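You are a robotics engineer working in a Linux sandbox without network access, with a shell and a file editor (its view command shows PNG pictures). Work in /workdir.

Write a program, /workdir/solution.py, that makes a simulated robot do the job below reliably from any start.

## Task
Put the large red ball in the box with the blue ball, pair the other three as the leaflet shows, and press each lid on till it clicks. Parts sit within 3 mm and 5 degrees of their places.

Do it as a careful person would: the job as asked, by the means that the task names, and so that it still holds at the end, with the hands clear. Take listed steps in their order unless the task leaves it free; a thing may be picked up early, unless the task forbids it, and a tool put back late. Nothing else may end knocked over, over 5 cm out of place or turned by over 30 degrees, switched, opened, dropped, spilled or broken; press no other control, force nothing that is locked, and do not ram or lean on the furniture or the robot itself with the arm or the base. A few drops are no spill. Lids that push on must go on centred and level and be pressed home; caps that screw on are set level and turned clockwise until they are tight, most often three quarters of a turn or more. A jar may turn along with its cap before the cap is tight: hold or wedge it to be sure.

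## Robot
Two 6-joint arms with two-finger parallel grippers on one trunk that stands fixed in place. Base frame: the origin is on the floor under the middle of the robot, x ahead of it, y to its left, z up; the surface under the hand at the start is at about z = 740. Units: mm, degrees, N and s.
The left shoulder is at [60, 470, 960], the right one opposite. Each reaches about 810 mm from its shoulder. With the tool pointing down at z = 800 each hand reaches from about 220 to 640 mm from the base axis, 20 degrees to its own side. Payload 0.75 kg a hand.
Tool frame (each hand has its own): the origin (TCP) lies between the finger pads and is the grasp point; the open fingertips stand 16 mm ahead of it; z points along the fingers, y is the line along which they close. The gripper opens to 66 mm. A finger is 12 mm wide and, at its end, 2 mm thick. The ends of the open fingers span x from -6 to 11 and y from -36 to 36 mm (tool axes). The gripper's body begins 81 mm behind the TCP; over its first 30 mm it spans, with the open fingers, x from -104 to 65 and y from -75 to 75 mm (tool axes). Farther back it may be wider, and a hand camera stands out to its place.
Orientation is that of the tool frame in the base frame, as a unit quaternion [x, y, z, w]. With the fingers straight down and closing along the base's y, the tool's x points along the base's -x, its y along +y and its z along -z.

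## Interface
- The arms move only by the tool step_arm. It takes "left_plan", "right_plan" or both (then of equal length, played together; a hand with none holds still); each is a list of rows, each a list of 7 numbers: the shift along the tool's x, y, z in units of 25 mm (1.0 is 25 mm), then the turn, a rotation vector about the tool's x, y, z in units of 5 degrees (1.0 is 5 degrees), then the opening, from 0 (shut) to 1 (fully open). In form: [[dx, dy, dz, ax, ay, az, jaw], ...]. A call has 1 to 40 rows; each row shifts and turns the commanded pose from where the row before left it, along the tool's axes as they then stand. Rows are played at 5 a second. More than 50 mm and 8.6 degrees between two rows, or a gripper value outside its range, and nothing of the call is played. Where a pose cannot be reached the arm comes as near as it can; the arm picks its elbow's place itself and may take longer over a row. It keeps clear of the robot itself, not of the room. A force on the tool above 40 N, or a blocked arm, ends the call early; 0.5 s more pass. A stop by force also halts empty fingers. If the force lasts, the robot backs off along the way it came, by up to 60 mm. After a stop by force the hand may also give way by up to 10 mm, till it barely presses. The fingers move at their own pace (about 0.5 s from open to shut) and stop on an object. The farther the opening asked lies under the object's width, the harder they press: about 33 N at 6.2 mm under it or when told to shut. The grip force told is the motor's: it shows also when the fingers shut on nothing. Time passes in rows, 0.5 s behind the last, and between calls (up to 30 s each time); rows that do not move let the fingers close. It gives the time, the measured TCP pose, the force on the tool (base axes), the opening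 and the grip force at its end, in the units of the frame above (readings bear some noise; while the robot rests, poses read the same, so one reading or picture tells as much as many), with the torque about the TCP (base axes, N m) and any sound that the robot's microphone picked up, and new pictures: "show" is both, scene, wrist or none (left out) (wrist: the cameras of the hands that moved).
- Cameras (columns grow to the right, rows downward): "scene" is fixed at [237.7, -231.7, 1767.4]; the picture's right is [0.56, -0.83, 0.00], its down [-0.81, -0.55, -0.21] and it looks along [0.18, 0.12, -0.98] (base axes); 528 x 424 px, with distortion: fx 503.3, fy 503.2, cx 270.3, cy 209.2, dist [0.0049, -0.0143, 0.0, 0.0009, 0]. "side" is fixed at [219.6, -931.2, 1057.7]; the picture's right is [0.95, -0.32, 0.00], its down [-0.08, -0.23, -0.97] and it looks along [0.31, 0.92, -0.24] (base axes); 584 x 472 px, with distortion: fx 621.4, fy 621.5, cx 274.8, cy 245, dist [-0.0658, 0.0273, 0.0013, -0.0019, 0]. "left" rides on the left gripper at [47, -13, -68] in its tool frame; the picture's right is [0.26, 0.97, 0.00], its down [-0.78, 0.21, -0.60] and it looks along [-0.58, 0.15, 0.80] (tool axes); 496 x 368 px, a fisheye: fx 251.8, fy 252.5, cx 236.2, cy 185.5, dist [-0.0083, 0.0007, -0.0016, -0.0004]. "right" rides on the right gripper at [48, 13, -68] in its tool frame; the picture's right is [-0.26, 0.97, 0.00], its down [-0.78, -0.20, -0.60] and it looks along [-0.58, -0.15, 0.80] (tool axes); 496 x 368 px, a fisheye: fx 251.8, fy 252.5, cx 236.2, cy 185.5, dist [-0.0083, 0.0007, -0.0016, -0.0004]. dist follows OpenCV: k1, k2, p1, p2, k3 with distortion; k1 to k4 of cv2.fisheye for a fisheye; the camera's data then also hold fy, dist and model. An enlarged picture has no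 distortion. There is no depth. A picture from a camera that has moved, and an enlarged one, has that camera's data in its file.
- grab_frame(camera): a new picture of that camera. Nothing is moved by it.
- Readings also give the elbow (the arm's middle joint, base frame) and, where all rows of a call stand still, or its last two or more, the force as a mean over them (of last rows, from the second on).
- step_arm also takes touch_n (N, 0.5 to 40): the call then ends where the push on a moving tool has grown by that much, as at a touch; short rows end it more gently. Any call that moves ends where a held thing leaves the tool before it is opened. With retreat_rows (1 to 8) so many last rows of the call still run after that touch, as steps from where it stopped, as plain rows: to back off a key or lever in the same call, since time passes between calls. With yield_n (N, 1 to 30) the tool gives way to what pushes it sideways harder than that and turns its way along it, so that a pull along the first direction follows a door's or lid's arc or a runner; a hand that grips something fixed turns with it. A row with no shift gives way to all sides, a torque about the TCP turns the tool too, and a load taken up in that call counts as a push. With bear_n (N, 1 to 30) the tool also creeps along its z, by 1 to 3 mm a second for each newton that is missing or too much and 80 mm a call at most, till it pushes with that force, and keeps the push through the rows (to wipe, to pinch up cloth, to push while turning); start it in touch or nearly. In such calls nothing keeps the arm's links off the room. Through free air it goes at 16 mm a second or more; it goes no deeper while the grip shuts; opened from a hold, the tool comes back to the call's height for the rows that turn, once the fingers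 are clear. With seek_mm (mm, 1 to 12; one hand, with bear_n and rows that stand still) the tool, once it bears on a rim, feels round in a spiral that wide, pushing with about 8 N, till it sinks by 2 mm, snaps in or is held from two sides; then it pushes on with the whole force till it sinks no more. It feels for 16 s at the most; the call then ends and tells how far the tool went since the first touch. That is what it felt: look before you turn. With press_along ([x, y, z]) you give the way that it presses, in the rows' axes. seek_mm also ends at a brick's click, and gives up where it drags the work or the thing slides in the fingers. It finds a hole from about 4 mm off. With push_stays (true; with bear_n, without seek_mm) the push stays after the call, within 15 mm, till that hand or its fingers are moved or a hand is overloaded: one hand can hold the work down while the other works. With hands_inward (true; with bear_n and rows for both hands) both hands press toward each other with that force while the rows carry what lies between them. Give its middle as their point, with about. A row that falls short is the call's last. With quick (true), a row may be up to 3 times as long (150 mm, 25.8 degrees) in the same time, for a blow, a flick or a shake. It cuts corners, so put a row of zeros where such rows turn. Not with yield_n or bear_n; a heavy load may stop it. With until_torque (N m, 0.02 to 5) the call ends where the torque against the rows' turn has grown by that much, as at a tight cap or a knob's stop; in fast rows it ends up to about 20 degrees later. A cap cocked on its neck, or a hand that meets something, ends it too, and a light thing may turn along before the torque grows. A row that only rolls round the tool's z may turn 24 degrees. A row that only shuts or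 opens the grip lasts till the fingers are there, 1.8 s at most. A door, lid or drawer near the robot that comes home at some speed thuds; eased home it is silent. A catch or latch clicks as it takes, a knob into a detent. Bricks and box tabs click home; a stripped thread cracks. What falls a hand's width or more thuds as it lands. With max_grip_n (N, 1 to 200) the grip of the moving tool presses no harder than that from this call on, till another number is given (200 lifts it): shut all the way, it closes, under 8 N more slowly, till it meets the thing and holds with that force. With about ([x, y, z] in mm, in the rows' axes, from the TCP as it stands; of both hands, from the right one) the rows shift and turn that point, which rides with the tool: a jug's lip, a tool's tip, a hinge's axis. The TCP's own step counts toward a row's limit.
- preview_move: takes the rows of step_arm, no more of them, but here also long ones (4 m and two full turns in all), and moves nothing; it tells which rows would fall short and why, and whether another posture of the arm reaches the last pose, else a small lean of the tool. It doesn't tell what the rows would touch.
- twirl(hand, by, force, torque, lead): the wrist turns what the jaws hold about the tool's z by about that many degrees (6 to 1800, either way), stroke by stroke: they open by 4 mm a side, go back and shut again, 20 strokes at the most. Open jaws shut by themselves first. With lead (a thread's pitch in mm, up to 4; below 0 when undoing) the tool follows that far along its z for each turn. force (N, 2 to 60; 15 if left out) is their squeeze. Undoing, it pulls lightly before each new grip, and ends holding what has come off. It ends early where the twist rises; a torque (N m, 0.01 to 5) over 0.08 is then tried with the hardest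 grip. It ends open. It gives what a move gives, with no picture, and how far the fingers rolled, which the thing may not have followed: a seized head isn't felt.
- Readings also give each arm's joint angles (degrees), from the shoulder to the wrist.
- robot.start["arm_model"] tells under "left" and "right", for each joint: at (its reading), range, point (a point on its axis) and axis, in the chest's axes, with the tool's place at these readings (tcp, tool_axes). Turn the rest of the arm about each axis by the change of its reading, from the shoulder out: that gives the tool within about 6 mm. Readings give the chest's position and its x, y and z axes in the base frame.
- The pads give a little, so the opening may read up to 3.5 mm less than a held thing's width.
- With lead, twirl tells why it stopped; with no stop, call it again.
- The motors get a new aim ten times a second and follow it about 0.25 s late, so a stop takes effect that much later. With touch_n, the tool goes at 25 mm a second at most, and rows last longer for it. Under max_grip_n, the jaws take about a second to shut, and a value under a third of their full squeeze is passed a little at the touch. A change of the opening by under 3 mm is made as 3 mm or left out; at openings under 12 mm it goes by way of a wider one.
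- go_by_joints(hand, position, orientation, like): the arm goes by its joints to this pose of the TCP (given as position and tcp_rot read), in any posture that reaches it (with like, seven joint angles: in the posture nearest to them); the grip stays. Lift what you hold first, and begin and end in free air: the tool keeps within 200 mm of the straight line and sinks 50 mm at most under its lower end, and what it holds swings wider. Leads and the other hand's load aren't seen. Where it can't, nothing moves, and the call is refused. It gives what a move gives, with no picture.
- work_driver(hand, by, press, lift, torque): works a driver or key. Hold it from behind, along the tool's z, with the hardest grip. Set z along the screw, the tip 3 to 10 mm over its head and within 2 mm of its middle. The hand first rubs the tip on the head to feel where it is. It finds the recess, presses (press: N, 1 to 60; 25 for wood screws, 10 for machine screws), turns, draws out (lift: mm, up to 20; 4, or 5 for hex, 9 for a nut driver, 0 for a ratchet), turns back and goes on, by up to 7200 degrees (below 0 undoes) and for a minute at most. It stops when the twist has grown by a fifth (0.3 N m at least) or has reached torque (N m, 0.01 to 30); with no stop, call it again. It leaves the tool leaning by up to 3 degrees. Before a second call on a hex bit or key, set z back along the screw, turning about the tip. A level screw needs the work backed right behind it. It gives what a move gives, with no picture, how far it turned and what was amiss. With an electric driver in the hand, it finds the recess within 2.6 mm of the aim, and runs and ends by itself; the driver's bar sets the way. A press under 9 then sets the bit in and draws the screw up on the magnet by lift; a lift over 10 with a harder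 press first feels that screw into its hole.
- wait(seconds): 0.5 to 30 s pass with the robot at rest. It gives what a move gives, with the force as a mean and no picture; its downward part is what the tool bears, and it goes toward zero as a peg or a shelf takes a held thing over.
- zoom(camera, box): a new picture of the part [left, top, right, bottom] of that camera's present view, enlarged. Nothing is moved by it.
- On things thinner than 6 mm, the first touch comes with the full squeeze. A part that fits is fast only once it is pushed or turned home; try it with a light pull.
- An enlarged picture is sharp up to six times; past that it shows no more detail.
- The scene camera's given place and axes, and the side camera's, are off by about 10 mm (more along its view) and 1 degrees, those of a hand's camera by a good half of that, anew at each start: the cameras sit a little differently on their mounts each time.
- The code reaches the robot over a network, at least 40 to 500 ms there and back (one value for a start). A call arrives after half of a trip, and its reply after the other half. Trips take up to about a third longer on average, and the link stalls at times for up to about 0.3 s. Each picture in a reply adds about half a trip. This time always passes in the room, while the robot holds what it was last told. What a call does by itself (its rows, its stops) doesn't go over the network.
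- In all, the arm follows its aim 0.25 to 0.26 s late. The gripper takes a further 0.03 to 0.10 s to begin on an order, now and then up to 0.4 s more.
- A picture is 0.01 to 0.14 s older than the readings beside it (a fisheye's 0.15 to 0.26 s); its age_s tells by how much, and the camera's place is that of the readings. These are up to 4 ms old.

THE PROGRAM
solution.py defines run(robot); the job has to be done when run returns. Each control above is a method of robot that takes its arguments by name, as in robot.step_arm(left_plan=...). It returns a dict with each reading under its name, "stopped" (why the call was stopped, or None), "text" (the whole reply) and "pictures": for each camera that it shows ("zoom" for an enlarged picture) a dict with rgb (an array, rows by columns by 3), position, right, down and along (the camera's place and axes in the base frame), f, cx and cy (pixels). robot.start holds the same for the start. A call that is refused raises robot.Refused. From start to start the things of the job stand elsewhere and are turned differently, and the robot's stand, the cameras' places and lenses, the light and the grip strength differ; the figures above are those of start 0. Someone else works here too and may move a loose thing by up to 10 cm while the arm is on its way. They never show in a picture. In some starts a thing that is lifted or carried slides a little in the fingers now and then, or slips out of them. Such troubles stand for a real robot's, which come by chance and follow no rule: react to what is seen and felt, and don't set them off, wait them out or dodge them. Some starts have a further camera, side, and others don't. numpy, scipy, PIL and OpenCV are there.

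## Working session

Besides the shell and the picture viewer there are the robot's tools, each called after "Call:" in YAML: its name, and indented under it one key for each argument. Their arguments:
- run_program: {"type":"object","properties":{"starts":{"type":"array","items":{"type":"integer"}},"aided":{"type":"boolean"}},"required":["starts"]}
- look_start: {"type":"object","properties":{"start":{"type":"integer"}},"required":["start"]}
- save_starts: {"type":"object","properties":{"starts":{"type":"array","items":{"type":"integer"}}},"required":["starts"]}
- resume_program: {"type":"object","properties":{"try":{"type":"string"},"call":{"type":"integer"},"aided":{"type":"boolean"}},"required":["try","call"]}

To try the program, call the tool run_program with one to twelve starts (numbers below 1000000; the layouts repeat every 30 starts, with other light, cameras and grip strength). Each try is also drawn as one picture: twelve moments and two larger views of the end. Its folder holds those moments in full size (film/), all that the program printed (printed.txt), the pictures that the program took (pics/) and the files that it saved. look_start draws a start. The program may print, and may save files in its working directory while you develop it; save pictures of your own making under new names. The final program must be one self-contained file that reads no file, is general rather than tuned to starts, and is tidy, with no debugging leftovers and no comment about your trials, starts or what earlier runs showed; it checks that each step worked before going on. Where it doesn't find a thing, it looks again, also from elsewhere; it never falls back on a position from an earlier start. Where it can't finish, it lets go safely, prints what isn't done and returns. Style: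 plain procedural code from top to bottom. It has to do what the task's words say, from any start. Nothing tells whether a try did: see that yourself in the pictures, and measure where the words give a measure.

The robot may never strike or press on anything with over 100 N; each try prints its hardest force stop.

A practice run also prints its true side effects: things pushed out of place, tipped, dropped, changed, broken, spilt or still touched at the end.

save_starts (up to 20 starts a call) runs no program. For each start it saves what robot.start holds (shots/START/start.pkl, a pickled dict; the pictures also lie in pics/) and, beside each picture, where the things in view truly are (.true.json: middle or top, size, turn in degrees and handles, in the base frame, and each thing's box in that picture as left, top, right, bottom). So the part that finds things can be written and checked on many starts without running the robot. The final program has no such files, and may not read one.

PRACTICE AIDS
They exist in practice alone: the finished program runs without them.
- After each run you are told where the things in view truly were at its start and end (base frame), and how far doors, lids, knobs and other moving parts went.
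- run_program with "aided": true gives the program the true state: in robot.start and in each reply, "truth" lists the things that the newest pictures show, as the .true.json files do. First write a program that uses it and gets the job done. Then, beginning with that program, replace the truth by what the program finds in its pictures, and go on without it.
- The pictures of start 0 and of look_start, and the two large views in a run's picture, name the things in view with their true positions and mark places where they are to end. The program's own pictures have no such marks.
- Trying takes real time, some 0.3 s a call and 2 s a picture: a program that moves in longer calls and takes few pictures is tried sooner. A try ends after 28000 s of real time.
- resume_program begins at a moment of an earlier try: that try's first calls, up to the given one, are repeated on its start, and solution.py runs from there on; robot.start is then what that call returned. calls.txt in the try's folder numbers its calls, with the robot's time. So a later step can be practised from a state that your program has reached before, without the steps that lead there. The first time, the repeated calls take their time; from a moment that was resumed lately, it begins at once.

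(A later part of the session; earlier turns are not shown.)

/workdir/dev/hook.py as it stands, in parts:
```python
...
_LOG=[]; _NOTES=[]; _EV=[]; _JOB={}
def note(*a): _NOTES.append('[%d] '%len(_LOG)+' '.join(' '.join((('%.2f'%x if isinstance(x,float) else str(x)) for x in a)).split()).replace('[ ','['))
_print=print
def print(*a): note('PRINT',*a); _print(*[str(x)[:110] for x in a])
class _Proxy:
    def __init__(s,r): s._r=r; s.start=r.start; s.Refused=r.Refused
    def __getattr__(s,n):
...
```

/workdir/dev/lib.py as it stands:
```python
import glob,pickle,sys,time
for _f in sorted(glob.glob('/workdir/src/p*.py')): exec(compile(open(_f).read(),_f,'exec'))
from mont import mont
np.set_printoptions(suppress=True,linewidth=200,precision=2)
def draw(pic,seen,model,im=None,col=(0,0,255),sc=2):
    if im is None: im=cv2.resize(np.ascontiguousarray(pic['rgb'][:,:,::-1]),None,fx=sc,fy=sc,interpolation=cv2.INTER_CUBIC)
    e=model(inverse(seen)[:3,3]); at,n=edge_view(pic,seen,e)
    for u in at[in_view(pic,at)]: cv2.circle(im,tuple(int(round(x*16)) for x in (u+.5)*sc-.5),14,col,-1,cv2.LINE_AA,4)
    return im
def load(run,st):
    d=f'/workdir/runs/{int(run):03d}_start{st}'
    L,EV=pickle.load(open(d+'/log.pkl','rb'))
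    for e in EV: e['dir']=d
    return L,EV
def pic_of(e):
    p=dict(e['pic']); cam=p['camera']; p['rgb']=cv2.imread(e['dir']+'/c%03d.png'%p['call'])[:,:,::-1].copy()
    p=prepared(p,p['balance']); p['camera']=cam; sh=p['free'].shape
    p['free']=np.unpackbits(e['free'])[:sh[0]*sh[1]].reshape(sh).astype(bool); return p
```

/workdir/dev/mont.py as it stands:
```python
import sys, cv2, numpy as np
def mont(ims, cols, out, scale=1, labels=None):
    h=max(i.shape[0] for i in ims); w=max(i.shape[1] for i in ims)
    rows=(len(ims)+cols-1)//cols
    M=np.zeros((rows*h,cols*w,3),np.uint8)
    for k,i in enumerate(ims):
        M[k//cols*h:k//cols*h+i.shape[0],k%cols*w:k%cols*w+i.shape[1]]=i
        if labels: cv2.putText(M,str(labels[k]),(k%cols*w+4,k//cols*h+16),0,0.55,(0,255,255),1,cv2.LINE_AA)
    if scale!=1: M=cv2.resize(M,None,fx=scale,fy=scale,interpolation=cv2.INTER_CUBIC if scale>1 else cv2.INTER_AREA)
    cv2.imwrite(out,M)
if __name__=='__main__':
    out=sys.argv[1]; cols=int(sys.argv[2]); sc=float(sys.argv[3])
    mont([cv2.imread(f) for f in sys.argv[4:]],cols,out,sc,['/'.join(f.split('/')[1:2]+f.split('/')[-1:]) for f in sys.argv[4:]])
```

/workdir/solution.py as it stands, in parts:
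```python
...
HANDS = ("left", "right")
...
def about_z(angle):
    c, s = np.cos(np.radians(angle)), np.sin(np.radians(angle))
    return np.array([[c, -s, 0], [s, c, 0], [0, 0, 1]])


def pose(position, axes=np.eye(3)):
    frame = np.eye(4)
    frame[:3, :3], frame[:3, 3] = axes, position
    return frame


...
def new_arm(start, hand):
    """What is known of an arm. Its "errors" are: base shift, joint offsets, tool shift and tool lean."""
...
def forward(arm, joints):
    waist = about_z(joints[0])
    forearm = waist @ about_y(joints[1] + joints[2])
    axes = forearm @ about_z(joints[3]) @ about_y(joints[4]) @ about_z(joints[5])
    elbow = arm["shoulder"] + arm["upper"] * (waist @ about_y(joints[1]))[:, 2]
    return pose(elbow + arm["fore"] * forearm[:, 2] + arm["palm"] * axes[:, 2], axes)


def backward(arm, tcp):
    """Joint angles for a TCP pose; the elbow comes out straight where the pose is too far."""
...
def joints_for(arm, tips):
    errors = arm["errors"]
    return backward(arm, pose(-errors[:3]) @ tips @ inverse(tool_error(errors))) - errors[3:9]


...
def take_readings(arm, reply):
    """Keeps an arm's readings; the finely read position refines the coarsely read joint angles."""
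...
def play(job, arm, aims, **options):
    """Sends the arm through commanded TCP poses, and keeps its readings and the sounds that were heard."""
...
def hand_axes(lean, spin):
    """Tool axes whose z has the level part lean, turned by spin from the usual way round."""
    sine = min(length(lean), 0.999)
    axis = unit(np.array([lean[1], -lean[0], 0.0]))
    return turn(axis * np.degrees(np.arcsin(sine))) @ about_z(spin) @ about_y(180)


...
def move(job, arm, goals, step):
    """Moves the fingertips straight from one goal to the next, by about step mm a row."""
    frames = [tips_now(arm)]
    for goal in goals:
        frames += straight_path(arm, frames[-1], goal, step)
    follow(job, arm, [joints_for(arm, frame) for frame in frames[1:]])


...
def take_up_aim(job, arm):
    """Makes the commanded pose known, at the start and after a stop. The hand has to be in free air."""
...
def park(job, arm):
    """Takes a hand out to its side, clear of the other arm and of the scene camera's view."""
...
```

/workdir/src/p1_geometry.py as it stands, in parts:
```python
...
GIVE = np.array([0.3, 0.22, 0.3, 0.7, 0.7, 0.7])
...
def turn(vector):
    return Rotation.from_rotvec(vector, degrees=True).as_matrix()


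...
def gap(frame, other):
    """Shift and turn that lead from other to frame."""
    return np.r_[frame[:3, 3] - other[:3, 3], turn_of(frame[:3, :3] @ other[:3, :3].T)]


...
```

Call:
run_program:
  starts: [17,0]
  aided: true

```text
start 17: the program ran to its end; ended at 223 s after 50 calls; force stops 0; side effects: none; picture: runs/018_start17/film.png
truly, at the start (base frame, mm): sample box middle [485.0, 80.0, 759.0], turned -90.0 degrees; large ball middle [502.0, 80.0, 763.0], turned -90.0 degrees; sample box middle [485.0, 0.0, 759.0], turned -90.0 degrees; large ball middle [502.0, 0.0, 763.0], turned -90.0 degrees; sample box middle [485.0, -80.0, 759.0], turned -90.0 degrees; large ball middle [502.0, -80.0, 763.0], turned -90.0 degrees; sample box middle [485.0, -160.0, 759.0], turned -90.0 degrees; large ball middle [502.0, -160.0, 763.0], turned -90.0 degrees; large ball middle [591.0, -185.0, 751.0], turned -156.0 degrees; large ball middle [373.0, 221.0, 751.0], turned 133.0 degrees; large ball middle [302.0, 260.0, 751.0], turned 177.0 degrees; large ball middle [565.0, 75.0, 751.0], turned -48.0 degrees; box lid middle [578.0, -30.0, 749.0], turned -159.0 degrees; box lid middle [332.0, -74.0, 749.0], turned 12.0 degrees; box lid middle [379.0, -252.0, 749.0], turned 3.0 degrees; box lid middle [610.0, -321.0, 749.0], turned -110.0 degrees
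truly, at the end (base frame, mm): sample box middle [485.0, 80.0, 759.0], turned -90.0 degrees; large ball middle [502.0, 80.0, 763.0], turned -90.0 degrees; sample box middle [485.0, 0.0, 759.0], turned -90.0 degrees; large ball middle [502.0, 0.0, 763.0], turned -90.0 degrees; sample box middle [485.0, -80.0, 759.0], turned -90.0 degrees; large ball middle [502.0, -80.0, 763.0], turned -90.0 degrees; sample box middle [485.0, -160.0, 759.0], turned -90.0 degrees; large ball middle [502.0, -160.0, 763.0], turned -90.0 degrees; large ball middle [591.0, -185.0, 751.0], turned -156.0 degrees; large ball middle [373.0, 221.0, 751.0], turned 133.0 degrees; large ball middle [302.0, 260.0, 751.0], turned 177.0 degrees; large ball middle [565.0, 75.0, 751.0], turned -48.0 degrees; box lid middle [578.0, -30.0, 749.0], turned -159.0 degrees; box lid middle [332.0, -74.0, 749.0], turned 12.0 degrees; box lid middle [379.0, -252.0, 749.0], turned 3.0 degrees; box lid middle [610.0, -321.0, 749.0], turned -110.0 degrees

start 0: the program ran to its end; ended at 211 s after 50 calls; force stops 0; side effects: none; picture: runs/018_start0/film.png
truly, at the start (base frame, mm): sample box middle [485.0, 30.0, 759.0], turned -90.0 degrees; large ball middle [502.0, 30.0, 763.0], turned -90.0 degrees; sample box middle [485.0, -50.0, 759.0], turned -90.0 degrees; large ball middle [502.0, -50.0, 763.0], turned -90.0 degrees; sample box middle [485.0, -130.0, 759.0], turned -90.0 degrees; large ball middle [502.0, -130.0, 763.0], turned -90.0 degrees; sample box middle [485.0, -210.0, 759.0], turned -90.0 degrees; large ball middle [502.0, -210.0, 763.0], turned -90.0 degrees; large ball middle [326.0, -252.0, 751.0], turned 107.0 degrees; large ball middle [266.0,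 -34.0, 751.0], turned -162.0 degrees; large ball middle [393.0, -124.0, 751.0], turned -92.0 degrees; large ball middle [416.0, 63.0, 759.0], turned 115.0 degrees; box lid middle [492.0, 176.0, 749.0], turned -94.0 degrees; box lid middle [320.0, -156.0, 749.0], turned -69.0 degrees; box lid middle [413.0, -344.0, 749.0], turned 77.0 degrees; box lid middle [529.0, -318.0, 749.0], turned 5.0 degrees
truly, at the end (base frame, mm): sample box middle [485.0, 30.0, 759.0], turned -90.0 degrees; large ball middle [502.0, 30.0, 763.0], turned -90.0 degrees; sample box middle [485.0, -50.0, 759.0], turned -90.0 degrees; large ball middle [502.0, -50.0, 763.0], turned -90.0 degrees; sample box middle [485.0, -130.0, 759.0], turned -90.0 degrees; large ball middle [502.0, -130.0, 763.0], turned -90.0 degrees; sample box middle [485.0, -210.0, 759.0], turned -90.0 degrees; large ball middle [502.0, -210.0, 763.0], turned -90.0 degrees; large ball middle [326.0, -252.0, 751.0], turned 107.0 degrees; large ball middle [266.0, -34.0, 751.0], turned -162.0 degrees; large ball middle [393.0, -124.0, 751.0], turned -92.0 degrees; large ball middle [416.0, 63.0, 759.0], turned 115.0 degrees; box lid middle [492.0, 176.0, 749.0], turned -94.0 degrees; box lid middle [320.0, -156.0, 749.0], turned -69.0 degrees; box lid middle [413.0, -344.0, 749.0], turned 77.0 degrees; box lid middle [529.0, -318.0, 749.0], turned 5.0 degrees
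```

```bash
cd /workdir && paste runs/018_start17/notes.txt <(sed 's/^\[[0-9]*\] [-0-9.]* //' runs/018_start0/notes.txt) | sed 's/\. / /g; s/^\[[0-9]*\]//'
```

```text
 right mid [0 -122 -67.8 -3.3 -4 0 ] d [22 84.7 45.5 15.5 15.6 40 ]	[6] right mid [0 -122.1 -67.7 -3.3 -3.5 0 ] d [22 84.8 45.5 15.5 15.5 40 ]
 0 4.4 [-0 -2 -3 -0 18 0.]	4.2 [-1 -7 10 -0 -31 0.]
 0 4.4 [-2 -2 -5 -1 5 0.]	4.2 [0 2 -14 -0 26 0.]
 0.40 4.5 [1 2 -3 0 7 0.]	4.2 [-0 1 5 -10 -22 10.]
 0.40 4.4 [1 2 1 0 0 0.]	4.2 [2 4 -2 1 7 0.]
 0.80 4.5 [2 7 26 0 -13 0.]	4.2 [2 5 8 -9 -4 10.]
 0.80 4.4 [3 5 22 1 30 0.]	4.2 [8 3 40 -11 -37 0.]
 1.10 4.4 [9 3 82 -0 -34 10.]	4.2 [6 33 2 -1 20 20.]
 1.40 4.4 [18 19 87 19 -32 60.]	4.2 [13 34 71 1 -32 20.]
 1.70 4.5 [31 70 102 0 12 80.]	4.2 [16 92 44 -1 23 20.]
 0 4.4 [4 -2 -7 1 -27 0.]	4.2 [1 0 -3 -10 -3 0.]
 0 4.4 [-1 -2 2 -1 -31 0.]	4.2 [4 1 -11 1 3 0.]
 -0.40 4.4 [-4 -3 -47 -11 24 0.]	4.2 [-5 -1 -52 -12 4 0.]
 -0.40 4.4 [1 -1 -10 -20 -10 0.]	4.2 [4 -1 -38 1 22 0.]
 -0.80 4.4 [-2 -11 -4 -11 -43 -30.]	4.2 [-4 -6 -63 -18 -10 -20.]
 -0.80 4.4 [-3 -12 -32 -7 -22 -20.]	4.2 [-0 -7 -67 -30 21 -10.]
 -1.10 4.5 [-6 -10 -40 -22 0 -10.]	4.2 [-2 -3 -111 -31 31 -30.]
 -1.40 4.4 [-6 -13 -105 -9 12 -40.]	4.2 [-6 -9 -140 -32 20 -40.]
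 -1.70 4.4 [-20 -40 -129 0 21 -80.]	4.2 [-6 -16 -125 -39 4 -50.]
 0 4.4 [-2 -5 -67 -1 75 0.]	4.2 [1 -0 -6 -20 -16 0.]
 0 4.4 [2 2 -21 1 38 0.]	4.2 [0 -1 -8 0 2 0.]
 left mid [0 -119.9 -67.9 10.2 -8.8 0 ] d [22 83.5 45.5 16.5 16.3 40 ]	[29] left mid [0 -119.3 -67.9 10.3 -8.8 0 ] d [22 83.2 45.6 16.5 16.3 40 ]
 0 4.5 [-2 -2 7 9 -18 0.]	4.2 [-1 2 -8 -0 1 0.]
 0 4.4 [1 -2 5 1 -3 0.]	4.2 [0 -3 -1 -3 0 0.]
 0.40 4.4 [4 -0 5 21 -16 0.]	4.2 [1 -2 17 20 -27 0.]
 0.40 4.4 [0 3 4 1 -2 0.]	4.2 [4 1 22 12 -27 0.]
 0.80 4.4 [-1 4 45 19 13 0.]	4.2 [2 2 41 31 -26 0.]
 0.80 4.4 [5 8 38 1 -5 10.]	4.1 [0 1 47 40 -33 0.]
 1.10 4.5 [0 19 31 20 -5 10.]	4.2 [2 21 12 30 11 10.]
 1.40 4.4 [14 50 31 18 10 40.]	4.2 [0 50 60 47 -10 30.]
 1.70 4.4 [34 77 59 31 1 60.]	4.2 [8 60 100 32 -20 40.]
 0 4.5 [3 4 -7 21 3 0.]	4.2 [2 3 -1 21 -22 0.]
 0 4.4 [-3 -2 -7 9 19 0.]	4.2 [-1 -2 1 10 -19 0.]
 -0.40 4.4 [-0 -5 -10 0 -8 0.]	4.2 [-2 -6 -1 9 -12 0.]
 -0.40 4.4 [-4 -11 5 -2 -36 -10.]	4.2 [-2 -7 -4 -1 -13 0.]
 -0.80 4.4 [3 -5 -14 -28 -22 0.]	4.2 [-1 -2 -15 3 -16 -10.]
 -0.80 4.5 [-2 -9 -40 -31 -1 0.]	4.3 [-7 -11 -27 -2 3 0.]
 -1.10 4.4 [-4 -8 -30 -11 -11 -10.]	4.2 [-2 -11 -12 -0 -41 -20.]
 -1.40 4.4 [-1 -44 -27 -28 -16 0.]	4.2 [-10 -30 -36 -0 -7 -40.]
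 -1.70 4.4 [-14 -49 -42 -31 -22 -20.]	4.2 [-20 -71 -35 0 -44 -60.]
 0 4.6 [-2 -2 5 9 -20 0.]	4.2 [1 -4 2 13 -36 -10.]
 0 4.5 [3 -2 -5 -9 16 0.]	4.2 [-1 -2 -2 -0 -0 0.]
 cpu 0.27	[50] cpu 0.27
```

```bash
cd /workdir && cat > dev/e4.py <<'E'

def run(robot):
    job=dict(robot=robot,clicks=0,covered=set(),arms={h:new_arm(robot.start,h) for h in HANDS})
    for arm in job['arms'].values(): take_up_aim(job,arm); park(job,arm)
    arm=job['arms']['right']; move(job,arm,[pose([490,-100,830],hand_axes([0.1,0],170))],30)
    a0=backward(arm,arm['aim']); p0=arm['tcp'][:3,3]
    def show(tag):
        r=_LOG[-1][2]; note(tag,((arm['joints']-a0)*100).round(),r['right_position']-p0,np.array(r['right_ft_force']),np.array(r['right_ft_torque'])*100)
    show('start')
    for i in range(3): take_readings(arm,robot.wait(seconds=2)); show('wait')
    for i in range(8): play(job,arm,[arm['aim']]*(1+i%2*9)); show('zero')
    for i in range(3): take_readings(arm,robot.wait(seconds=.5)); show('wait')
    for j in (4,2):
      for k in (1,2,3,4,5,4,3,2,1,0,-1,-2,-3,0):
        play(job,arm,[forward(arm,a0+np.eye(6)[j]*k*.15)]*3); show('q%d%+d'%(j+1,k*15))
    park(job,arm)
E
cat src/p*.py dev/e4.py dev/hook.py > solution.py
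```

```text
(no output)
```

Call:
run_program:
  starts: [0]
  aided: true

```text
start 0: the program ran to its end; ended at 84 s after 49 calls; force stops 0; side effects: none; picture: runs/019_start0/film.png
truly, at the start (base frame, mm): sample box middle [485.0, 30.0, 759.0], turned -90.0 degrees; large ball middle [502.0, 30.0, 763.0], turned -90.0 degrees; sample box middle [485.0, -50.0, 759.0], turned -90.0 degrees; large ball middle [502.0, -50.0, 763.0], turned -90.0 degrees; sample box middle [485.0, -130.0, 759.0], turned -90.0 degrees; large ball middle [502.0, -130.0, 763.0], turned -90.0 degrees; sample box middle [485.0, -210.0, 759.0], turned -90.0 degrees; large ball middle [502.0, -210.0, 763.0], turned -90.0 degrees; large ball middle [326.0, -252.0, 751.0], turned 107.0 degrees; large ball middle [266.0, -34.0, 751.0], turned -162.0 degrees; large ball middle [393.0, -124.0, 751.0], turned -92.0 degrees; large ball middle [416.0, 63.0, 759.0], turned 115.0 degrees; box lid middle [492.0, 176.0, 749.0], turned -94.0 degrees; box lid middle [320.0, -156.0, 749.0], turned -69.0 degrees; box lid middle [413.0, -344.0, 749.0], turned 77.0 degrees; box lid middle [529.0, -318.0, 749.0], turned 5.0 degrees
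truly, at the end (base frame, mm): sample box middle [485.0, 30.0, 759.0], turned -90.0 degrees; large ball middle [502.0, 30.0, 763.0], turned -90.0 degrees; sample box middle [485.0, -50.0, 759.0], turned -90.0 degrees; large ball middle [502.0, -50.0, 763.0], turned -90.0 degrees; sample box middle [485.0, -130.0, 759.0], turned -90.0 degrees; large ball middle [502.0, -130.0, 763.0], turned -90.0 degrees; sample box middle [485.0, -210.0, 759.0], turned -90.0 degrees; large ball middle [502.0, -210.0, 763.0], turned -90.0 degrees; large ball middle [326.0, -252.0, 751.0], turned 107.0 degrees; large ball middle [266.0, -34.0, 751.0], turned -162.0 degrees; large ball middle [393.0, -124.0, 751.0], turned -92.0 degrees; large ball middle [416.0, 63.0, 759.0], turned 115.0 degrees; box lid middle [492.0, 176.0, 749.0], turned -94.0 degrees; box lid middle [320.0, -156.0, 749.0], turned -69.0 degrees; box lid middle [413.0, -344.0, 749.0], turned 77.0 degrees; box lid middle [529.0, -318.0, 749.0], turned 5.0 degrees
```

```bash
cd /workdir && sed 's/\. / /g; s/^\[[0-9]*\]//' runs/019_start0/notes.txt
```

```text
 start [-4 101 100 4 -11 -22.] [0 0 0.] [0.5 0.6 -0.6] [-3 5 2.]
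 wait [-4 101 101 4 -30 -22.] [0.5 0.4 0 ] [-0.1 0.3 0.3] [-4 1 2.]
 wait [-3 100 101 4 -29 -22.] [0.4 0.5 0.1] [1.4 0.7 0.4] [-4 0 -1.]
 wait [-3 100 101 4 -29 -22.] [0.4 0.5 0.1] [1.1 1.2 -0.3] [-4 2 1.]
 zero [-3 98 105 4 -34 -22.] [0.4 0.5 0.1] [1 0.7 -0.3] [-7 1 -2.]
 zero [-3 98 105 4 -34 -22.] [0.4 0.5 0.1] [0.5 0.1 -0.6] [-5 0 5.]
 zero [-3 98 105 4 -34 -22.] [0.4 0.5 0.1] [0.4 0.4 0.4] [-2 2 2.]
 zero [-2 94 111 4 -37 -22.] [0.3 0.5 0.2] [0.4 -0.1 0.1] [2 -1 -2.]
 zero [-2 94 111 4 -37 -22.] [0.3 0.5 0.2] [0.8 0.7 0.1] [-1 0 5.]
 zero [-2 93 113 5 -39 -22.] [0.3 0.5 0.2] [0.5 0 -0.9] [-5 -1 2.]
 zero [-1 93 113 5 -39 -22.] [0.2 0.6 0.2] [0.8 0.8 0.4] [-2 2 -2.]
 zero [-1 92 113 5 -39 -22.] [0.2 0.6 0.3] [-0.8 0.4 -0.6] [-1 -2 0.]
 wait [-1 92 113 5 -39 -22.] [0.2 0.6 0.3] [0.4 0.1 -0.8] [0 -1 -1.]
 wait [-1 92 113 5 -39 -22.] [0.2 0.6 0.3] [0 -0.4 0.1] [0 0 2.]
 wait [-1 92 113 5 -39 -22.] [0.2 0.6 0.3] [0.2 0.4 0.6] [-1 -1 3.]
 q5+15 [-1 92 113 5 -39 -22.] [0.2 0.6 0.3] [-0.1 0.7 0 ] [-3 4 2.]
 q5+30 [-3 94 110 -6 -2 -22.] [-0.3 -0.6 0.1] [1 1.5 -0.1] [-2 4 1.]
 q5+45 [-3 94 110 -6 -2 -22.] [-0.3 -0.6 0.1] [1 0.3 -0.1] [-3 5 0.]
 q5+60 [-1 91 110 5 29 -22.] [-1.4 -0.9 0.3] [-1.3 -1.4 -0.1] [0 -4 -4.]
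 q5+75 [-0 89 111 -5 61 -22.] [-2 -1.9 0.4] [-1.7 -2.1 0 ] [7 -1 2.]
 q5+60 [-2 90 71 -5 81 -22.] [-1 -1.2 2.4] [-3.3 -2.4 -0.3] [2 -2 3.]
 q5+45 [-1 97 61 5 37 -22.] [0.1 0.4 2.4] [0.9 1.3 0.2] [-5 5 -2.]
 q5+30 [-1 95 60 5 47 -22.] [-0.1 0.2 2.6] [-2.9 -2.5 0.4] [-1 -5 -3.]
 q5+15 [-2 96 55 5 47 -22.] [0.1 0.3 2.7] [-2.6 -1.9 -0.1] [0 -2 -3.]
 q5+0 [-2 94 54 -15 36 -22.] [0.9 0.1 3 ] [-1.5 -1.9 0.5] [-1 4 2.]
 q5-15 [-4 98 49 -6 -1 -22.] [1.9 1.2 3 ] [-1.3 -1.8 0 ] [-3 0 2.]
 q5-30 [-4 98 49 -6 -1 -22.] [1.9 1.2 3 ] [-0.6 -1.8 0.3] [-3 3 -6.]
 q5-45 [-4 100 43 -6 2 -22.] [2 1.3 3.1] [-2.1 -1.6 -0.4] [-3 1 0.]
 q5+0 [-4 99 60 -6 -30 -22.] [2.2 1.5 2.4] [1 0.8 -0.5] [-2 2 4.]
 q3+15 [-3 100 97 -6 -54 -22.] [1.4 1 0.4] [2.4 2.6 0.1] [-5 0 3.]
 q3+30 [-2 101 94 -6 -17 -22.] [0.5 0.2 0.3] [1 1.4 0 ] [-6 3 1.]
 q3+45 [-1 100 105 -5 -35 -22.] [0.5 0.4 -0.1] [1.9 2.2 0 ] [-3 -2 0.]
 q3+60 [-3 98 160 -16 -30 -22.] [-1.2 -1.9 -2.8] [0 -0.4 -0.4] [3 1 1.]
 q3+75 [-4 97 158 4 -1 -22.] [-2.2 -2.1 -2.7] [-0.8 -1.3 -0.4] [-3 -3 -2.]
 q3+60 [-4 97 132 4 23 -22.] [-1.9 -1.8 -1.4] [-3.5 -2.4 0 ] [1 -9 0.]
 q3+45 [-3 98 109 4 40 -22.] [-1.6 -1.4 -0.3] [-3.8 -1.9 0.1] [-1 -7 0.]
 q3+30 [-2 96 105 15 25 -22.] [-1.3 -0.6 0.1] [-0.9 -1 0.8] [-2 -2 1.]
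 q3+15 [-5 102 90 -6 28 -22.] [-0.3 -1 0.3] [-2 -1.6 -0.3] [0 3 1.]
 q3+0 [-5 102 87 3 25 -22.] [-0.3 -0.6 0.5] [-1.3 -1.3 -0.2] [-2 5 -3.]
 q3-15 [-4 105 43 14 -0 -22.] [1.5 1.8 2.6] [1.8 1.1 0 ] [2 1 -2.]
 q3-30 [-3 102 33 -6 1 -22.] [2.3 1.7 3.5] [0 0.7 0.6] [-2 6 -1.]
 q3-45 [-3 103 21 -6 28 -22.] [2 1.4 3.9] [-1.6 -2 -1.2] [8 -2 0.]
 q3+0 [-3 102 71 -16 -40 -22.] [2.2 1.2 1.6] [2.2 1.9 0.7] [2 5 2.]
 cpu 0.15
```

```bash
cd /workdir && cat > tmp/a.py <<'E'
import sys; sys.path.insert(0,'/workdir/dev')
exec(open('/workdir/dev/lib.py').read())
L,EV=load(19,0); arm=new_arm(pickle.load(open('shots/0/start.pkl','rb')),'right'); D=[]
print(L[25][2]['text'].split('right_position')[1][:700])
for i,(n,k,r) in enumerate(L[:-1]):
    if n=='go_by_joints' and k['hand']=='right': T=pose(k['position'],Rotation.from_quat(k['orientation']).as_matrix())
    for row in k.get('right_plan',[]): T=T@pose(np.array(row[:3])*25,turn(np.array(row[3:6])*5))
    if i<6: continue
    take_readings(arm,r); q=arm['joints']
    J=np.array([gap(forward(arm,q+.01*s),forward(arm,q)) for s in np.eye(6)])/.01*[57.3/1000]*1; J[:,3:]/=57.3/1000
    tau=-J@np.r_[arm['force'],r['right_ft_torque']]
    D.append((T,q,tau,backward(arm,T)))
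e=np.array([q-a+GIVE*t for T,q,t,a in D]); e-=e[:14].mean(0)
for (T,q,t,a),x in list(zip(D,e))[11:]: print(T[:3,3],(T[:3,3].round()-T[:3,3]).round(1),(x*100).round(),gap(forward(arm,a+x),T).round(1))
E
python3 tmp/a.py | sed 's/  */ /g;s/\. / /g'
```

```text
: [483.9, -101.1, 848.4]
right_tcp_rot: [0.995, -0.087, 0.047, 0.0]
right_ft_force: [-3.3, -2.4, -0.3]
right_mean force: [-3.0, -2.22, -0.5]
right_ft_torque: [0.02, -0.02, 0.03]
right_gripper_width: 66.0
right_grasp_force: 0.1
right_joint angles: [42.4, 46.5, 0.0, 58.2, -4.2, 71.6, -126.5]
right_elbow: [251.1, -295.0, 1123.1]
right joints allow a turn about the tool's z of: [300.0, -40.0]
chest position: [0.0, -0.1, 959.8]
chest axes: [[1.0, 0.0, 0.0], [0.0, 1.0, 0.0], [0.0, 0.0, 1.0]]
[489.38 -95.52 861.35] [-0.4 -0.5 -0.4] [ 5 -6 2 1 -5 -2.] [-0.2 0.5 0.5 0.1 -0.1 0.1]
[489.38 -95.52 861.35] [-0.4 -0.5 -0.4] [-3 -3 4 -4 -5 1.] [ 0.3 -0.3 0.1 -0 -0.1 -0 ]
[489.38 -95.52 861.35] [-0.4 -0.5 -0.4] [ 1 -3 4 1 -5 1.] [-0 0.1 0.1 0 -0 -0 ]
[489.01 -95.88 861.3 ] [-0 -0.1 -0.3] [ 6 -7 -0 3 -25 1.] [ 0.3 1.2 0.8 0.2 -0.2 0.1]
[488.63 -96.24 861.24] [ 0.4 0.2 -0.2] [ 4 -5 -9 -9 -16 -0.] [ 0.7 0.8 1 0.1 -0.3 0.1]
[488.25 -96.6 861.19] [-0.3 -0.4 -0.2] [ 1 -0 2 -11 -14 -1.] [ 0.4 0.1 0 0 -0.2 0.1]
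[487.88 -96.96 861.14] [ 0.1 -0 -0.1] [ 2 -14 -19 -2 -23 -4.] [ 1.3 1.4 2.5 0.4 -0.4 0.1]
[487.5 -97.32 861.09] [ 0.5 0.3 -0.1] [ 5 -12 -20 -12 -15 0.] [ 1.1 1.2 2.3 0.2 -0.4 0.1]
[487.88 -96.96 861.14] [ 0.1 -0 -0.1] [ -5 -20 -76 -17 -1 1.] [ 3.6 1.8 6.2 0.5 -0.8 -0 ]
[488.25 -96.6 861.19] [-0.3 -0.4 -0.2] [ -1 -1 -50 -3 23 -2.] [ 1.3 0.9 2.7 0.2 -0.2 0 ]
[488.63 -96.24 861.24] [ 0.4 0.2 -0.2] [ 1 -10 -82 -2 -3 -3.] [ 3 2.7 5.5 0.6 -0.7 0 ]
[489.01 -95.88 861.3 ] [-0 -0.1 -0.3] [ 3 -10 -91 -3 5 -3.] [ 2.9 3 6 0.6 -0.7 0.1]
[489.38 -95.52 861.35] [-0.4 -0.5 -0.4] [ 2 -9 -84 -23 20 1.] [ 2.9 1.8 5.5 0.3 -0.7 0 ]
[489.76 -95.16 861.41] [ 0.2 0.2 -0.4] [ -2 -3 -81 -11 14 1.] [ 2.8 1.8 4.7 0.4 -0.6 -0 ]
[490.13 -94.8 861.47] [-0.1 -0.2 -0.5] [ -3 -1 -80 -16 27 -5.] [ 2.6 1.3 4.5 0.2 -0.5 0 ]
[490.51 -94.44 861.52] [0.5 0.4 0.5] [ 5 -0 -87 -7 44 -1.] [ 1.7 1.8 4.7 0.2 -0.4 0 ]
[489.38 -95.52 861.35] [-0.4 -0.5 -0.4] [ -2 4 -44 -10 13 2.] [ 1.5 0.7 2 0.1 -0.3 -0 ]
[488.87 -95.99 860.53] [ 0.1 -0 0.5] [-4 13 -6 -9 14 2.] [ 0.1 -0.8 -1.1 -0.2 0.1 -0 ]
[488.35 -96.46 859.71] [-0.4 0.5 0.3] [ 0 0 -60 -10 -8 0.] [ 2.5 1.8 3.3 0.4 -0.6 0 ]
[487.83 -96.93 858.9 ] [ 0.2 -0.1 0.1] [ 2 12 -29 -7 32 -1.] [ 0 0 0.2 -0.2 0.1 0 ]
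[487.31 -97.41 858.08] [-0.3 0.4 -0.1] [ 1 1 -6 -22 15 -0.] [ 0.2 -0.6 0.2 -0.2 -0.1 0.1]
[486.79 -97.89 857.27] [ 0.2 -0.1 -0.3] [ -1 -7 -48 -1 1 -2.] [ 1.8 1.5 3.2 0.4 -0.4 0 ]
[487.31 -97.41 858.08] [-0.3 0.4 -0.1] [ -2 -7 -68 -1 7 -1.] [ 2.4 1.9 4.4 0.5 -0.5 -0 ]
[487.83 -96.93 858.9 ] [ 0.2 -0.1 0.1] [ 1 -11 -79 1 24 -1.] [ 2.1 2.1 5.3 0.4 -0.5 0 ]
[488.35 -96.46 859.71] [-0.4 0.5 0.3] [ -2 -1 -50 8 31 -0.] [ 0.9 0.9 2.8 0.2 -0.1 -0.1]
[488.87 -95.99 860.53] [ 0.1 -0 0.5] [ -3 2 -56 -15 24 -0.] [ 1.9 0.5 2.8 0.1 -0.3 -0 ]
[489.38 -95.52 861.35] [-0.4 -0.5 -0.4] [ -4 1 -50 -8 8 -3.] [ 2 0.8 2.7 0.2 -0.4 -0 ]
[489.89 -95.05 862.17] [ 0.1 0 -0.2] [ 4 7 -67 9 6 -2.] [ 1.6 2.4 3 0.4 -0.3 0 ]
[490.4 -94.58 863 ] [-0.4 -0.4 0 ] [ -4 4 -60 -17 9 -1.] [ 2.4 0.8 2.9 0.2 -0.5 0 ]
[490.91 -94.11 863.82] [0.1 0.1 0.2] [ 5 -2 -75 -13 15 -1.] [ 2.1 2 4.3 0.3 -0.5 0.1]
[489.38 -95.52 861.35] [-0.4 -0.5 -0.4] [ -3 10 -25 -25 17 0.] [ 1.1 -0.6 0.4 -0.2 -0.1 0 ]
```

```bash
cd /workdir && cat > dev/e4.py <<'E'

def run(robot):
    job=dict(robot=robot,clicks=0,covered=set(),arms={h:new_arm(robot.start,h) for h in HANDS})
    for arm in job['arms'].values(): take_up_aim(job,arm); park(job,arm)
    arm=job['arms']['right']; G=pose([490,-100,830],hand_axes([0.1,0],170)); dq=np.array([.4,.5,-.9,.4,.5,.4])
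    def go(T):
        r=robot.go_by_joints(hand='right',position=T[:3,3].tolist(),orientation=Rotation.from_matrix(T[:3,:3]).as_quat().tolist()); arm['aim']=T; take_readings(arm,r)
    def slow(T):
        play(job,arm,[forward(arm,a) for a in np.linspace(backward(arm,arm['aim']),backward(arm,T),11)[1:]])
    for name,f in (('one',lambda T:play(job,arm,[T])),('one again',lambda T:play(job,arm,[T])),('slow',slow),('go',go)):
        a0=joints_for(arm,G); move(job,arm,[G],30); go(forward(arm,a0-3*dq)); go(forward(arm,a0)); R=[]
        for k in range(1,13):
            f(forward(arm,a0+k*dq)); take_readings(arm,robot.wait(seconds=.5)); R.append(arm['joints']-a0-k*dq)
        note(name)
        for j in (0,1,2,3,4): note(j+1,(np.array(R)[:,j]*100).round())
    note(robot.preview_move(right_plan=[[0,0,.1,0,0,0,1]])['text'])
    park(job,arm)
E
cat src/p*.py dev/e4.py dev/hook.py > solution.py
```

```text
(no output)
```

Call:
run_program:
  starts: [0]
  aided: true

```text
start 0: the program ran to its end; ended at 152 s after 115 calls; force stops 0; side effects: none; picture: runs/020_start0/film.png
truly, at the start (base frame, mm): sample box middle [485.0, 30.0, 759.0], turned -90.0 degrees; large ball middle [502.0, 30.0, 763.0], turned -90.0 degrees; sample box middle [485.0, -50.0, 759.0], turned -90.0 degrees; large ball middle [502.0, -50.0, 763.0], turned -90.0 degrees; sample box middle [485.0, -130.0, 759.0], turned -90.0 degrees; large ball middle [502.0, -130.0, 763.0], turned -90.0 degrees; sample box middle [485.0, -210.0, 759.0], turned -90.0 degrees; large ball middle [502.0, -210.0, 763.0], turned -90.0 degrees; large ball middle [326.0, -252.0, 751.0], turned 107.0 degrees; large ball middle [266.0, -34.0, 751.0], turned -162.0 degrees; large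 ball middle [393.0, -124.0, 751.0], turned -92.0 degrees; large ball middle [416.0, 63.0, 759.0], turned 115.0 degrees; box lid middle [492.0, 176.0, 749.0], turned -94.0 degrees; box lid middle [320.0, -156.0, 749.0], turned -69.0 degrees; box lid middle [413.0, -344.0, 749.0], turned 77.0 degrees; box lid middle [529.0, -318.0, 749.0], turned 5.0 degrees
truly, at the end (base frame, mm): sample box middle [485.0, 30.0, 759.0], turned -90.0 degrees; large ball middle [502.0, 30.0, 763.0], turned -90.0 degrees; sample box middle [485.0, -50.0, 759.0], turned -90.0 degrees; large ball middle [502.0, -50.0, 763.0], turned -90.0 degrees; sample box middle [485.0, -130.0, 759.0], turned -90.0 degrees; large ball middle [502.0, -130.0, 763.0], turned -90.0 degrees; sample box middle [485.0, -210.0, 759.0], turned -90.0 degrees; large ball middle [502.0, -210.0, 763.0], turned -90.0 degrees; large ball middle [326.0, -252.0, 751.0], turned 107.0 degrees; large ball middle [266.0, -34.0, 751.0], turned -162.0 degrees; large ball middle [393.0, -124.0, 751.0], turned -92.0 degrees; large ball middle [416.0, 63.0, 759.0], turned 115.0 degrees; box lid middle [492.0, 176.0, 749.0], turned -94.0 degrees; box lid middle [320.0, -156.0, 749.0], turned -69.0 degrees; box lid middle [413.0, -344.0, 749.0], turned 77.0 degrees; box lid middle [529.0, -318.0, 749.0], turned 5.0 degrees
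```

```bash
cd /workdir && sed 's/\. / /g; s/^\[[0-9]*\]//' runs/020_start0/notes.txt
```

```text
 one
 1 [-25 -26 -18 -29 -23 -28 -13 -25 -15 -20 -27 -7.]
 2 [16 71 43 14 45 35 74 50 18 41 39 76.]
 3 [169 75 114 157 98 126 57 105 174 121 138 61.]
 4 [-0 -10 -31 -11 -29 -11 -30 -10 -40 -18 -11 -41.]
 5 [-56 13 -19 -46 4 -28 4 -6 -56 -11 -32 27.]
 one again
 1 [-39 -8 -27 -18 -31 -11 -21 -27 1 -25 -34 -11.]
 2 [79 36 47 26 61 67 84 48 55 11 35 17.]
 3 [53 117 103 145 83 64 31 104 95 169 137 157.]
 4 [-8 -48 -11 -41 -9 -49 -19 -1 -28 -20 10 -29.]
 5 [12 -17 -6 -44 1 9 38 -11 11 -43 -17 -37.]
 slow
 1 [-17 -44 -45 -36 -52 -58 -56 -46 -52 -37 -40 -33.]
 2 [47 61 38 46 13 12 9 -25 -13 -41 -24 -19.]
 3 [103 77 129 105 157 144 155 209 186 216 192 183.]
 4 [-41 0 -10 -21 11 -11 20 -10 11 -31 2 -29.]
 5 [-22 15 -35 -9 -66 -28 -20 -55 -19 -35 -32 2.]
 go
 1 [-16 -29 -25 -12 -32 -8 -28 -13 -25 -23 -21 -18.]
 2 [48 15 67 42 68 53 74 49 58 32 61 26.]
 3 [108 179 84 112 68 109 67 106 100 143 89 142.]
 4 [-30 -8 -10 -39 -9 -51 -11 -49 -20 -10 -39 -28.]
 5 [-13 -65 -0 -20 13 -14 4 -20 -0 -49 7 -43.]
 TEXT ['every row is in reach']
 every row is in reach
 cpu 0.26
```

```bash
cd /workdir && cat > dev/e4.py <<'E'

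def run(robot):
    job=dict(robot=robot,clicks=0,covered=set(),arms={h:new_arm(robot.start,h) for h in HANDS})
    for arm in job['arms'].values(): take_up_aim(job,arm); park(job,arm)
    arm=job['arms']['right']; G=pose([470,-120,830],hand_axes([0.1,0],170)); dq=np.array([.4,.5,-.9,.4,.5,.4])
    def go(T):
        r=robot.go_by_joints(hand='right',position=T[:3,3].tolist(),orientation=Rotation.from_matrix(T[:3,:3]).as_quat().tolist()); arm['aim']=T; take_readings(arm,r)
    def slow(T,n,z=0,**k):
        play(job,arm,[forward(arm,a) for a in np.linspace(backward(arm,arm['aim']),backward(arm,T),n+1)[1:]]+[T]*z,**k)
    for name,f in (('1+10z',lambda T:slow(T,1,10)),('3',lambda T:slow(T,3)),('10',lambda T:slow(T,10)),('40',lambda T:slow(T,40)),('touch',lambda T:slow(T,1,touch_n=25)),('touch10',lambda T:slow(T,10,touch_n=25))):
        a0=joints_for(arm,G); move(job,arm,[G],30); go(forward(arm,a0-3*dq)); go(forward(arm,a0)); R=[]
        for k in range(1,17):
            f(forward(arm,a0+k*dq)); R.append(gap(arm['tcp'],forward(arm,a0+k*dq))[:3]@about_z(arm['joints'][0]))
        note(name)
        for j in (0,1,2): note('rtz'[j],np.array(R)[:,j])
    park(job,arm)
E
cat src/p*.py dev/e4.py dev/hook.py > solution.py
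```

```text
(no output)
```

Call:
run_program:
  starts: [0]
  aided: true

```text
start 0: the program ran to its end; ended at 347 s after 120 calls; force stops 0; side effects: none; picture: runs/021_start0/film.png
truly, at the start (base frame, mm): sample box middle [485.0, 30.0, 759.0], turned -90.0 degrees; large ball middle [502.0, 30.0, 763.0], turned -90.0 degrees; sample box middle [485.0, -50.0, 759.0], turned -90.0 degrees; large ball middle [502.0, -50.0, 763.0], turned -90.0 degrees; sample box middle [485.0, -130.0, 759.0], turned -90.0 degrees; large ball middle [502.0, -130.0, 763.0], turned -90.0 degrees; sample box middle [485.0, -210.0, 759.0], turned -90.0 degrees; large ball middle [502.0, -210.0, 763.0], turned -90.0 degrees; large ball middle [326.0, -252.0, 751.0], turned 107.0 degrees; large ball middle [266.0, -34.0, 751.0], turned -162.0 degrees; large ball middle [393.0, -124.0, 751.0], turned -92.0 degrees; large ball middle [416.0, 63.0, 759.0], turned 115.0 degrees; box lid middle [492.0, 176.0, 749.0], turned -94.0 degrees; box lid middle [320.0, -156.0, 749.0], turned -69.0 degrees; box lid middle [413.0, -344.0, 749.0], turned 77.0 degrees; box lid middle [529.0, -318.0, 749.0], turned 5.0 degrees
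truly, at the end (base frame, mm): sample box middle [485.0, 30.0, 759.0], turned -90.0 degrees; large ball middle [502.0, 30.0, 763.0], turned -90.0 degrees; sample box middle [485.0, -50.0, 759.0], turned -90.0 degrees; large ball middle [502.0, -50.0, 763.0], turned -90.0 degrees; sample box middle [485.0, -130.0, 759.0], turned -90.0 degrees; large ball middle [502.0, -130.0, 763.0], turned -90.0 degrees; sample box middle [485.0, -210.0, 759.0], turned -90.0 degrees; large ball middle [502.0, -210.0, 763.0], turned -90.0 degrees; large ball middle [326.0, -252.0, 751.0], turned 107.0 degrees; large ball middle [266.0, -34.0, 751.0], turned -162.0 degrees; large ball middle [393.0, -124.0, 751.0], turned -92.0 degrees; large ball middle [416.0, 63.0, 759.0], turned 115.0 degrees; box lid middle [492.0, 176.0, 749.0], turned -94.0 degrees; box lid middle [320.0, -156.0, 749.0], turned -69.0 degrees; box lid middle [413.0, -344.0, 749.0], turned 77.0 degrees; box lid middle [529.0, -318.0, 749.0], turned 5.0 degrees
```

```bash
cd /workdir && sed 's/\. / /g; s/^\[[0-9]*\]//' runs/021_start0/notes.txt
```

```text
 1+10z
 r [-5.9 -5.6 -6.3 -5.6 -5.7 -5.7 -5.6 -6.5 -5.9 -6.6 -5.8 -5.6 -4.8 -5.6 -5.8 -5.5]
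 t [-3.1 -3.4 -2.3 -2.1 -2.6 -3.1 -2 -2.9 -2.7 -3.1 -2.6 -3.2 -1.4 -2.9 -3 -1.6]
 z [-9.4 -9.8 -8.9 -8.5 -8.9 -9 -9.8 -9.5 -10.2 -10 -9.7 -10 -10 -10.2 -10.4 -10.1]
 3
 r [-5.4 -5.4 -6.3 -7 -6.9 -6 -6.3 -6.9 -6.5 -5.6 -5.3 -6.4 -5.7 -5.5 -5.9 -5.9]
 t [-3.4 -2.7 -3.5 -3 -2.9 -3.7 -1.8 -3.1 -3.4 -3.7 -3.1 -2.6 -3.6 -3.5 -3.4 -3.3]
 z [-9.6 -8.8 -9 -9 -9.9 -9.2 -9.8 -9.6 -9.8 -9.5 -9.5 -10.5 -9.8 -10.2 -10.9 -10.5]
 10
 r [-6 -5.8 -4.4 -5.4 -5.7 -5.8 -6 -6.5 -6 -5.5 -5.7 -6.5 -6.7 -7.1 -6.2 -5.9]
 t [-2.3 -2.2 -1.2 -1.5 -1.8 -2.1 -2.6 -1.6 -3.6 -3.7 -4 -4.1 -3.7 -2.6 -3.4 -3.7]
 z [-10 -9.5 -9.6 -8.9 -9.5 -8.8 -8.6 -8 -8.6 -8.1 -8.1 -7.8 -7.6 -6.9 -6.4 -6.1]
 40
 r [-6.9 -8.1 -9.9 -9.5 -11.5 -12.4 -13.5 -14.3 -14.9 -15 -15.9 -15.8 -16.2 -16.5 -17.4 -17.6]
 t [-3 -2.4 -0.7 -1.2 -0 0.6 1.5 1.3 1.2 3.7 3.6 2.1 2.5 3.6 4.3 4.3]
 z [-8.9 -10.3 -10.2 -9.8 -9.3 -9.4 -10.2 -9.5 -8.8 -9.5 -9.3 -8.8 -8.4 -8.5 -8 -8 ]
 touch
 r [-5.6 -5.7 -5.6 -5.5 -5.7 -5.6 -6.3 -5.4 -6.6 -6.4 -6.5 -5.9 -6.2 -6.1 -6.8 -6.9]
 t [-3.9 -2.7 -3.2 -2.8 -2.4 -3.8 -3.8 -3.6 -3.1 -3.9 -3.4 -3.7 -3.3 -2.7 -3.8 -3.1]
 z [-9.7 -10 -9.5 -9.2 -10.1 -10.2 -10.3 -10.5 -10.3 -10.2 -10.6 -10.8 -10.6 -10.5 -10.4 -10.3]
 touch10
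 r [-5.8 -4.8 -6.1 -5.6 -5.1 -4.9 -5.5 -5.7 -5.6 -5.2 -5.6 -5.9 -6.6 -6.1 -6.3 -6 ]
 t [-3.6 -3.2 -2.9 -1.8 -1.3 -2.4 -2.7 -3.3 -3.8 -2.9 -4.3 -2.8 -2.9 -4.2 -3.4 -2.2]
 z [-9.5 -9.3 -9.4 -9.4 -9.2 -8.2 -8.7 -8.7 -8.7 -8.4 -8.8 -7.8 -7.3 -7 -6.4 -5.8]
 cpu 0.52
```

```bash
cd /workdir && cat > tmp/a.py <<'E'
import sys; sys.path.insert(0,'/workdir/dev')
exec(open('/workdir/dev/lib.py').read())
L,EV=load(21,0); arm=new_arm(pickle.load(open('shots/0/start.pkl','rb')),'right')
st=lambda r:pose(np.array(r[:3])*25,turn(np.array(r[3:6])*5))
def rp(T,n,m=None):
    return pose(T[:3,3].round(n),T[:3,:3] if m is None else Rotation.from_quat(Rotation.from_matrix(T[:3,:3]).as_quat().round(m)).as_matrix())
H=dict(none=lambda T,r:T@st(r),r3=lambda T,r:T@st(np.round(r,3)),r2=lambda T,r:T@st(np.round(r,2)),p1=lambda T,r:rp(T@st(r),1),p1q4=lambda T,r:rp(T@st(r),1,4),p1q3=lambda T,r:rp(T@st(r),1,3),s1=lambda T,r:T@rp(st(r),1))
for name,h in H.items():
    R=[]
    for i,(n,k,r) in enumerate(L[:-1]):
        if n=='go_by_joints' and k['hand']=='right': T=pose(k['position'],Rotation.from_quat(k['orientation']).as_matrix()); cnt=0
        for row in k.get('right_plan',[]): T=h(T,row)
        if i>6 and n=='step_arm' and cnt<16:
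            cnt+=1; take_readings(arm,r); R.append((gap(arm['tcp'],T).reshape(2,3)@about_z(arm['joints'][0])).ravel())
    R=np.array(R)[-96:]; print(name,R.std(0))
    if name in('p1','p1q4'): print(R.reshape(6,16,6).mean(1)); print(R.reshape(6,16,6).std(1))
E
python3 tmp/a.py | sed 's/  */ /g;s/\. / /g'
```

```text
none [3.15 1.97 1.07 0.29 0.52 0.52]
r3 [3.08 1.98 1.33 0.46 0.65 0.66]
r2 [ 6.59 20.11 0.85 1.27 1.28 0.76]
p1 [1.94 2.55 0.83 0.29 0.52 0.52]
[[ -5.68 -2.63 -10.04 -0.19 1.38 0.13]
 [ -6.27 -3.3 -9.27 -0.23 1.46 0.11]
 [ -6.43 -3.01 -10.37 -0.06 1.55 0.06]
 [ -4.49 3.18 -11.27 -0.73 2.64 1.25]
 [ -5.97 -3.33 -10.59 -0.26 1.45 0.14]
 [ -6.18 -3.22 -10.38 -0.1 1.55 0.07]]
[[0.4 0.57 0.72 0.15 0.11 0.13]
 [0.56 0.47 0.4 0.15 0.1 0.13]
 [1 1.3 0.32 0.18 0.18 0.14]
 [4.19 1.52 0.75 0.29 0.62 0.67]
 [0.5 0.47 0.6 0.16 0.1 0.16]
 [0.88 1.03 0.5 0.16 0.15 0.12]]
p1q4 [2.13 2.16 0.83 0.22 0.36 0.18]
[[ -5.68 -2.63 -10.04 -0.19 1.38 0.12]
 [ -6.27 -3.3 -9.27 -0.25 1.48 0.11]
 [ -6.37 -3.08 -10.37 -0.07 1.77 -0.08]
 [ -3.41 2.04 -11.27 -0.43 0.87 -0.04]
 [ -5.97 -3.33 -10.59 -0.26 1.45 0.13]
 [ -6.12 -3.29 -10.38 -0.11 1.77 -0.07]]
[[0.4 0.57 0.72 0.15 0.11 0.13]
 [0.56 0.47 0.4 0.15 0.11 0.13]
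 [0.95 1.37 0.32 0.19 0.27 0.18]
 [4.31 1.26 0.75 0.19 0.29 0.09]
 [0.5 0.47 0.6 0.16 0.1 0.16]
 [0.83 1.08 0.5 0.22 0.25 0.17]]
p1q3 [2.04 2.31 2.14 2.13 0.74 0.71]
s1 [0.58 0.6 0.56 0.29 0.52 0.52]
```

```bash
cd /workdir && python3 - <<'E'
s=open('tmp/a.py').read()
a=s.index('H=dict'); b=s.index('for name')
s=s[:a]+"H={'s1a%d'%m:(lambda T,r,m=m:T@pose((np.array(r[:3])*25).round(1),turn((np.array(r[3:6])*5).round(m)))) for m in (1,2)}\nH.update({'s1q%d'%m:(lambda T,r,m=m:T@rp(st(r),1,m)) for m in (3,4)})\n"+s[b:].replace("('p1','p1q4')","('s1a1',)")
exec(s)
E
```

```text
s1a1 [0.79 0.63 1.16 2.11 0.84 0.81]
[[ -5.75  -2.66  -9.71  -0.39   1.24   0.21]
 [ -6.41  -3.04  -9.8    0.27   1.75   0.59]
 [ -5.19  -3.32  -8.39   3.33   2.18  -1.2 ]
 [ -5.64  -3.21  -8.51   2.65   3.25  -0.05]
 [ -6.03  -3.37 -10.26  -0.45   1.31   0.21]
 [ -4.94  -3.54  -8.4    3.29   2.18  -1.19]]
[[0.4  0.56 0.61 0.15 0.15 0.15]
 [0.51 0.45 0.46 0.54 0.22 0.33]
 [0.88 0.65 1.17 1.86 0.5  0.63]
 [0.39 0.66 1.02 1.6  0.95 0.09]
 [0.49 0.45 0.48 0.17 0.17 0.16]
 [0.87 0.61 1.18 1.91 0.48 0.64]]
s1a2 [0.49 0.61 0.52 0.16 0.1  0.15]
s1q3 [0.76 0.64 1.03 1.93 1.   0.74]
s1q4 [0.5  0.61 0.5  0.36 0.18 0.16]
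```

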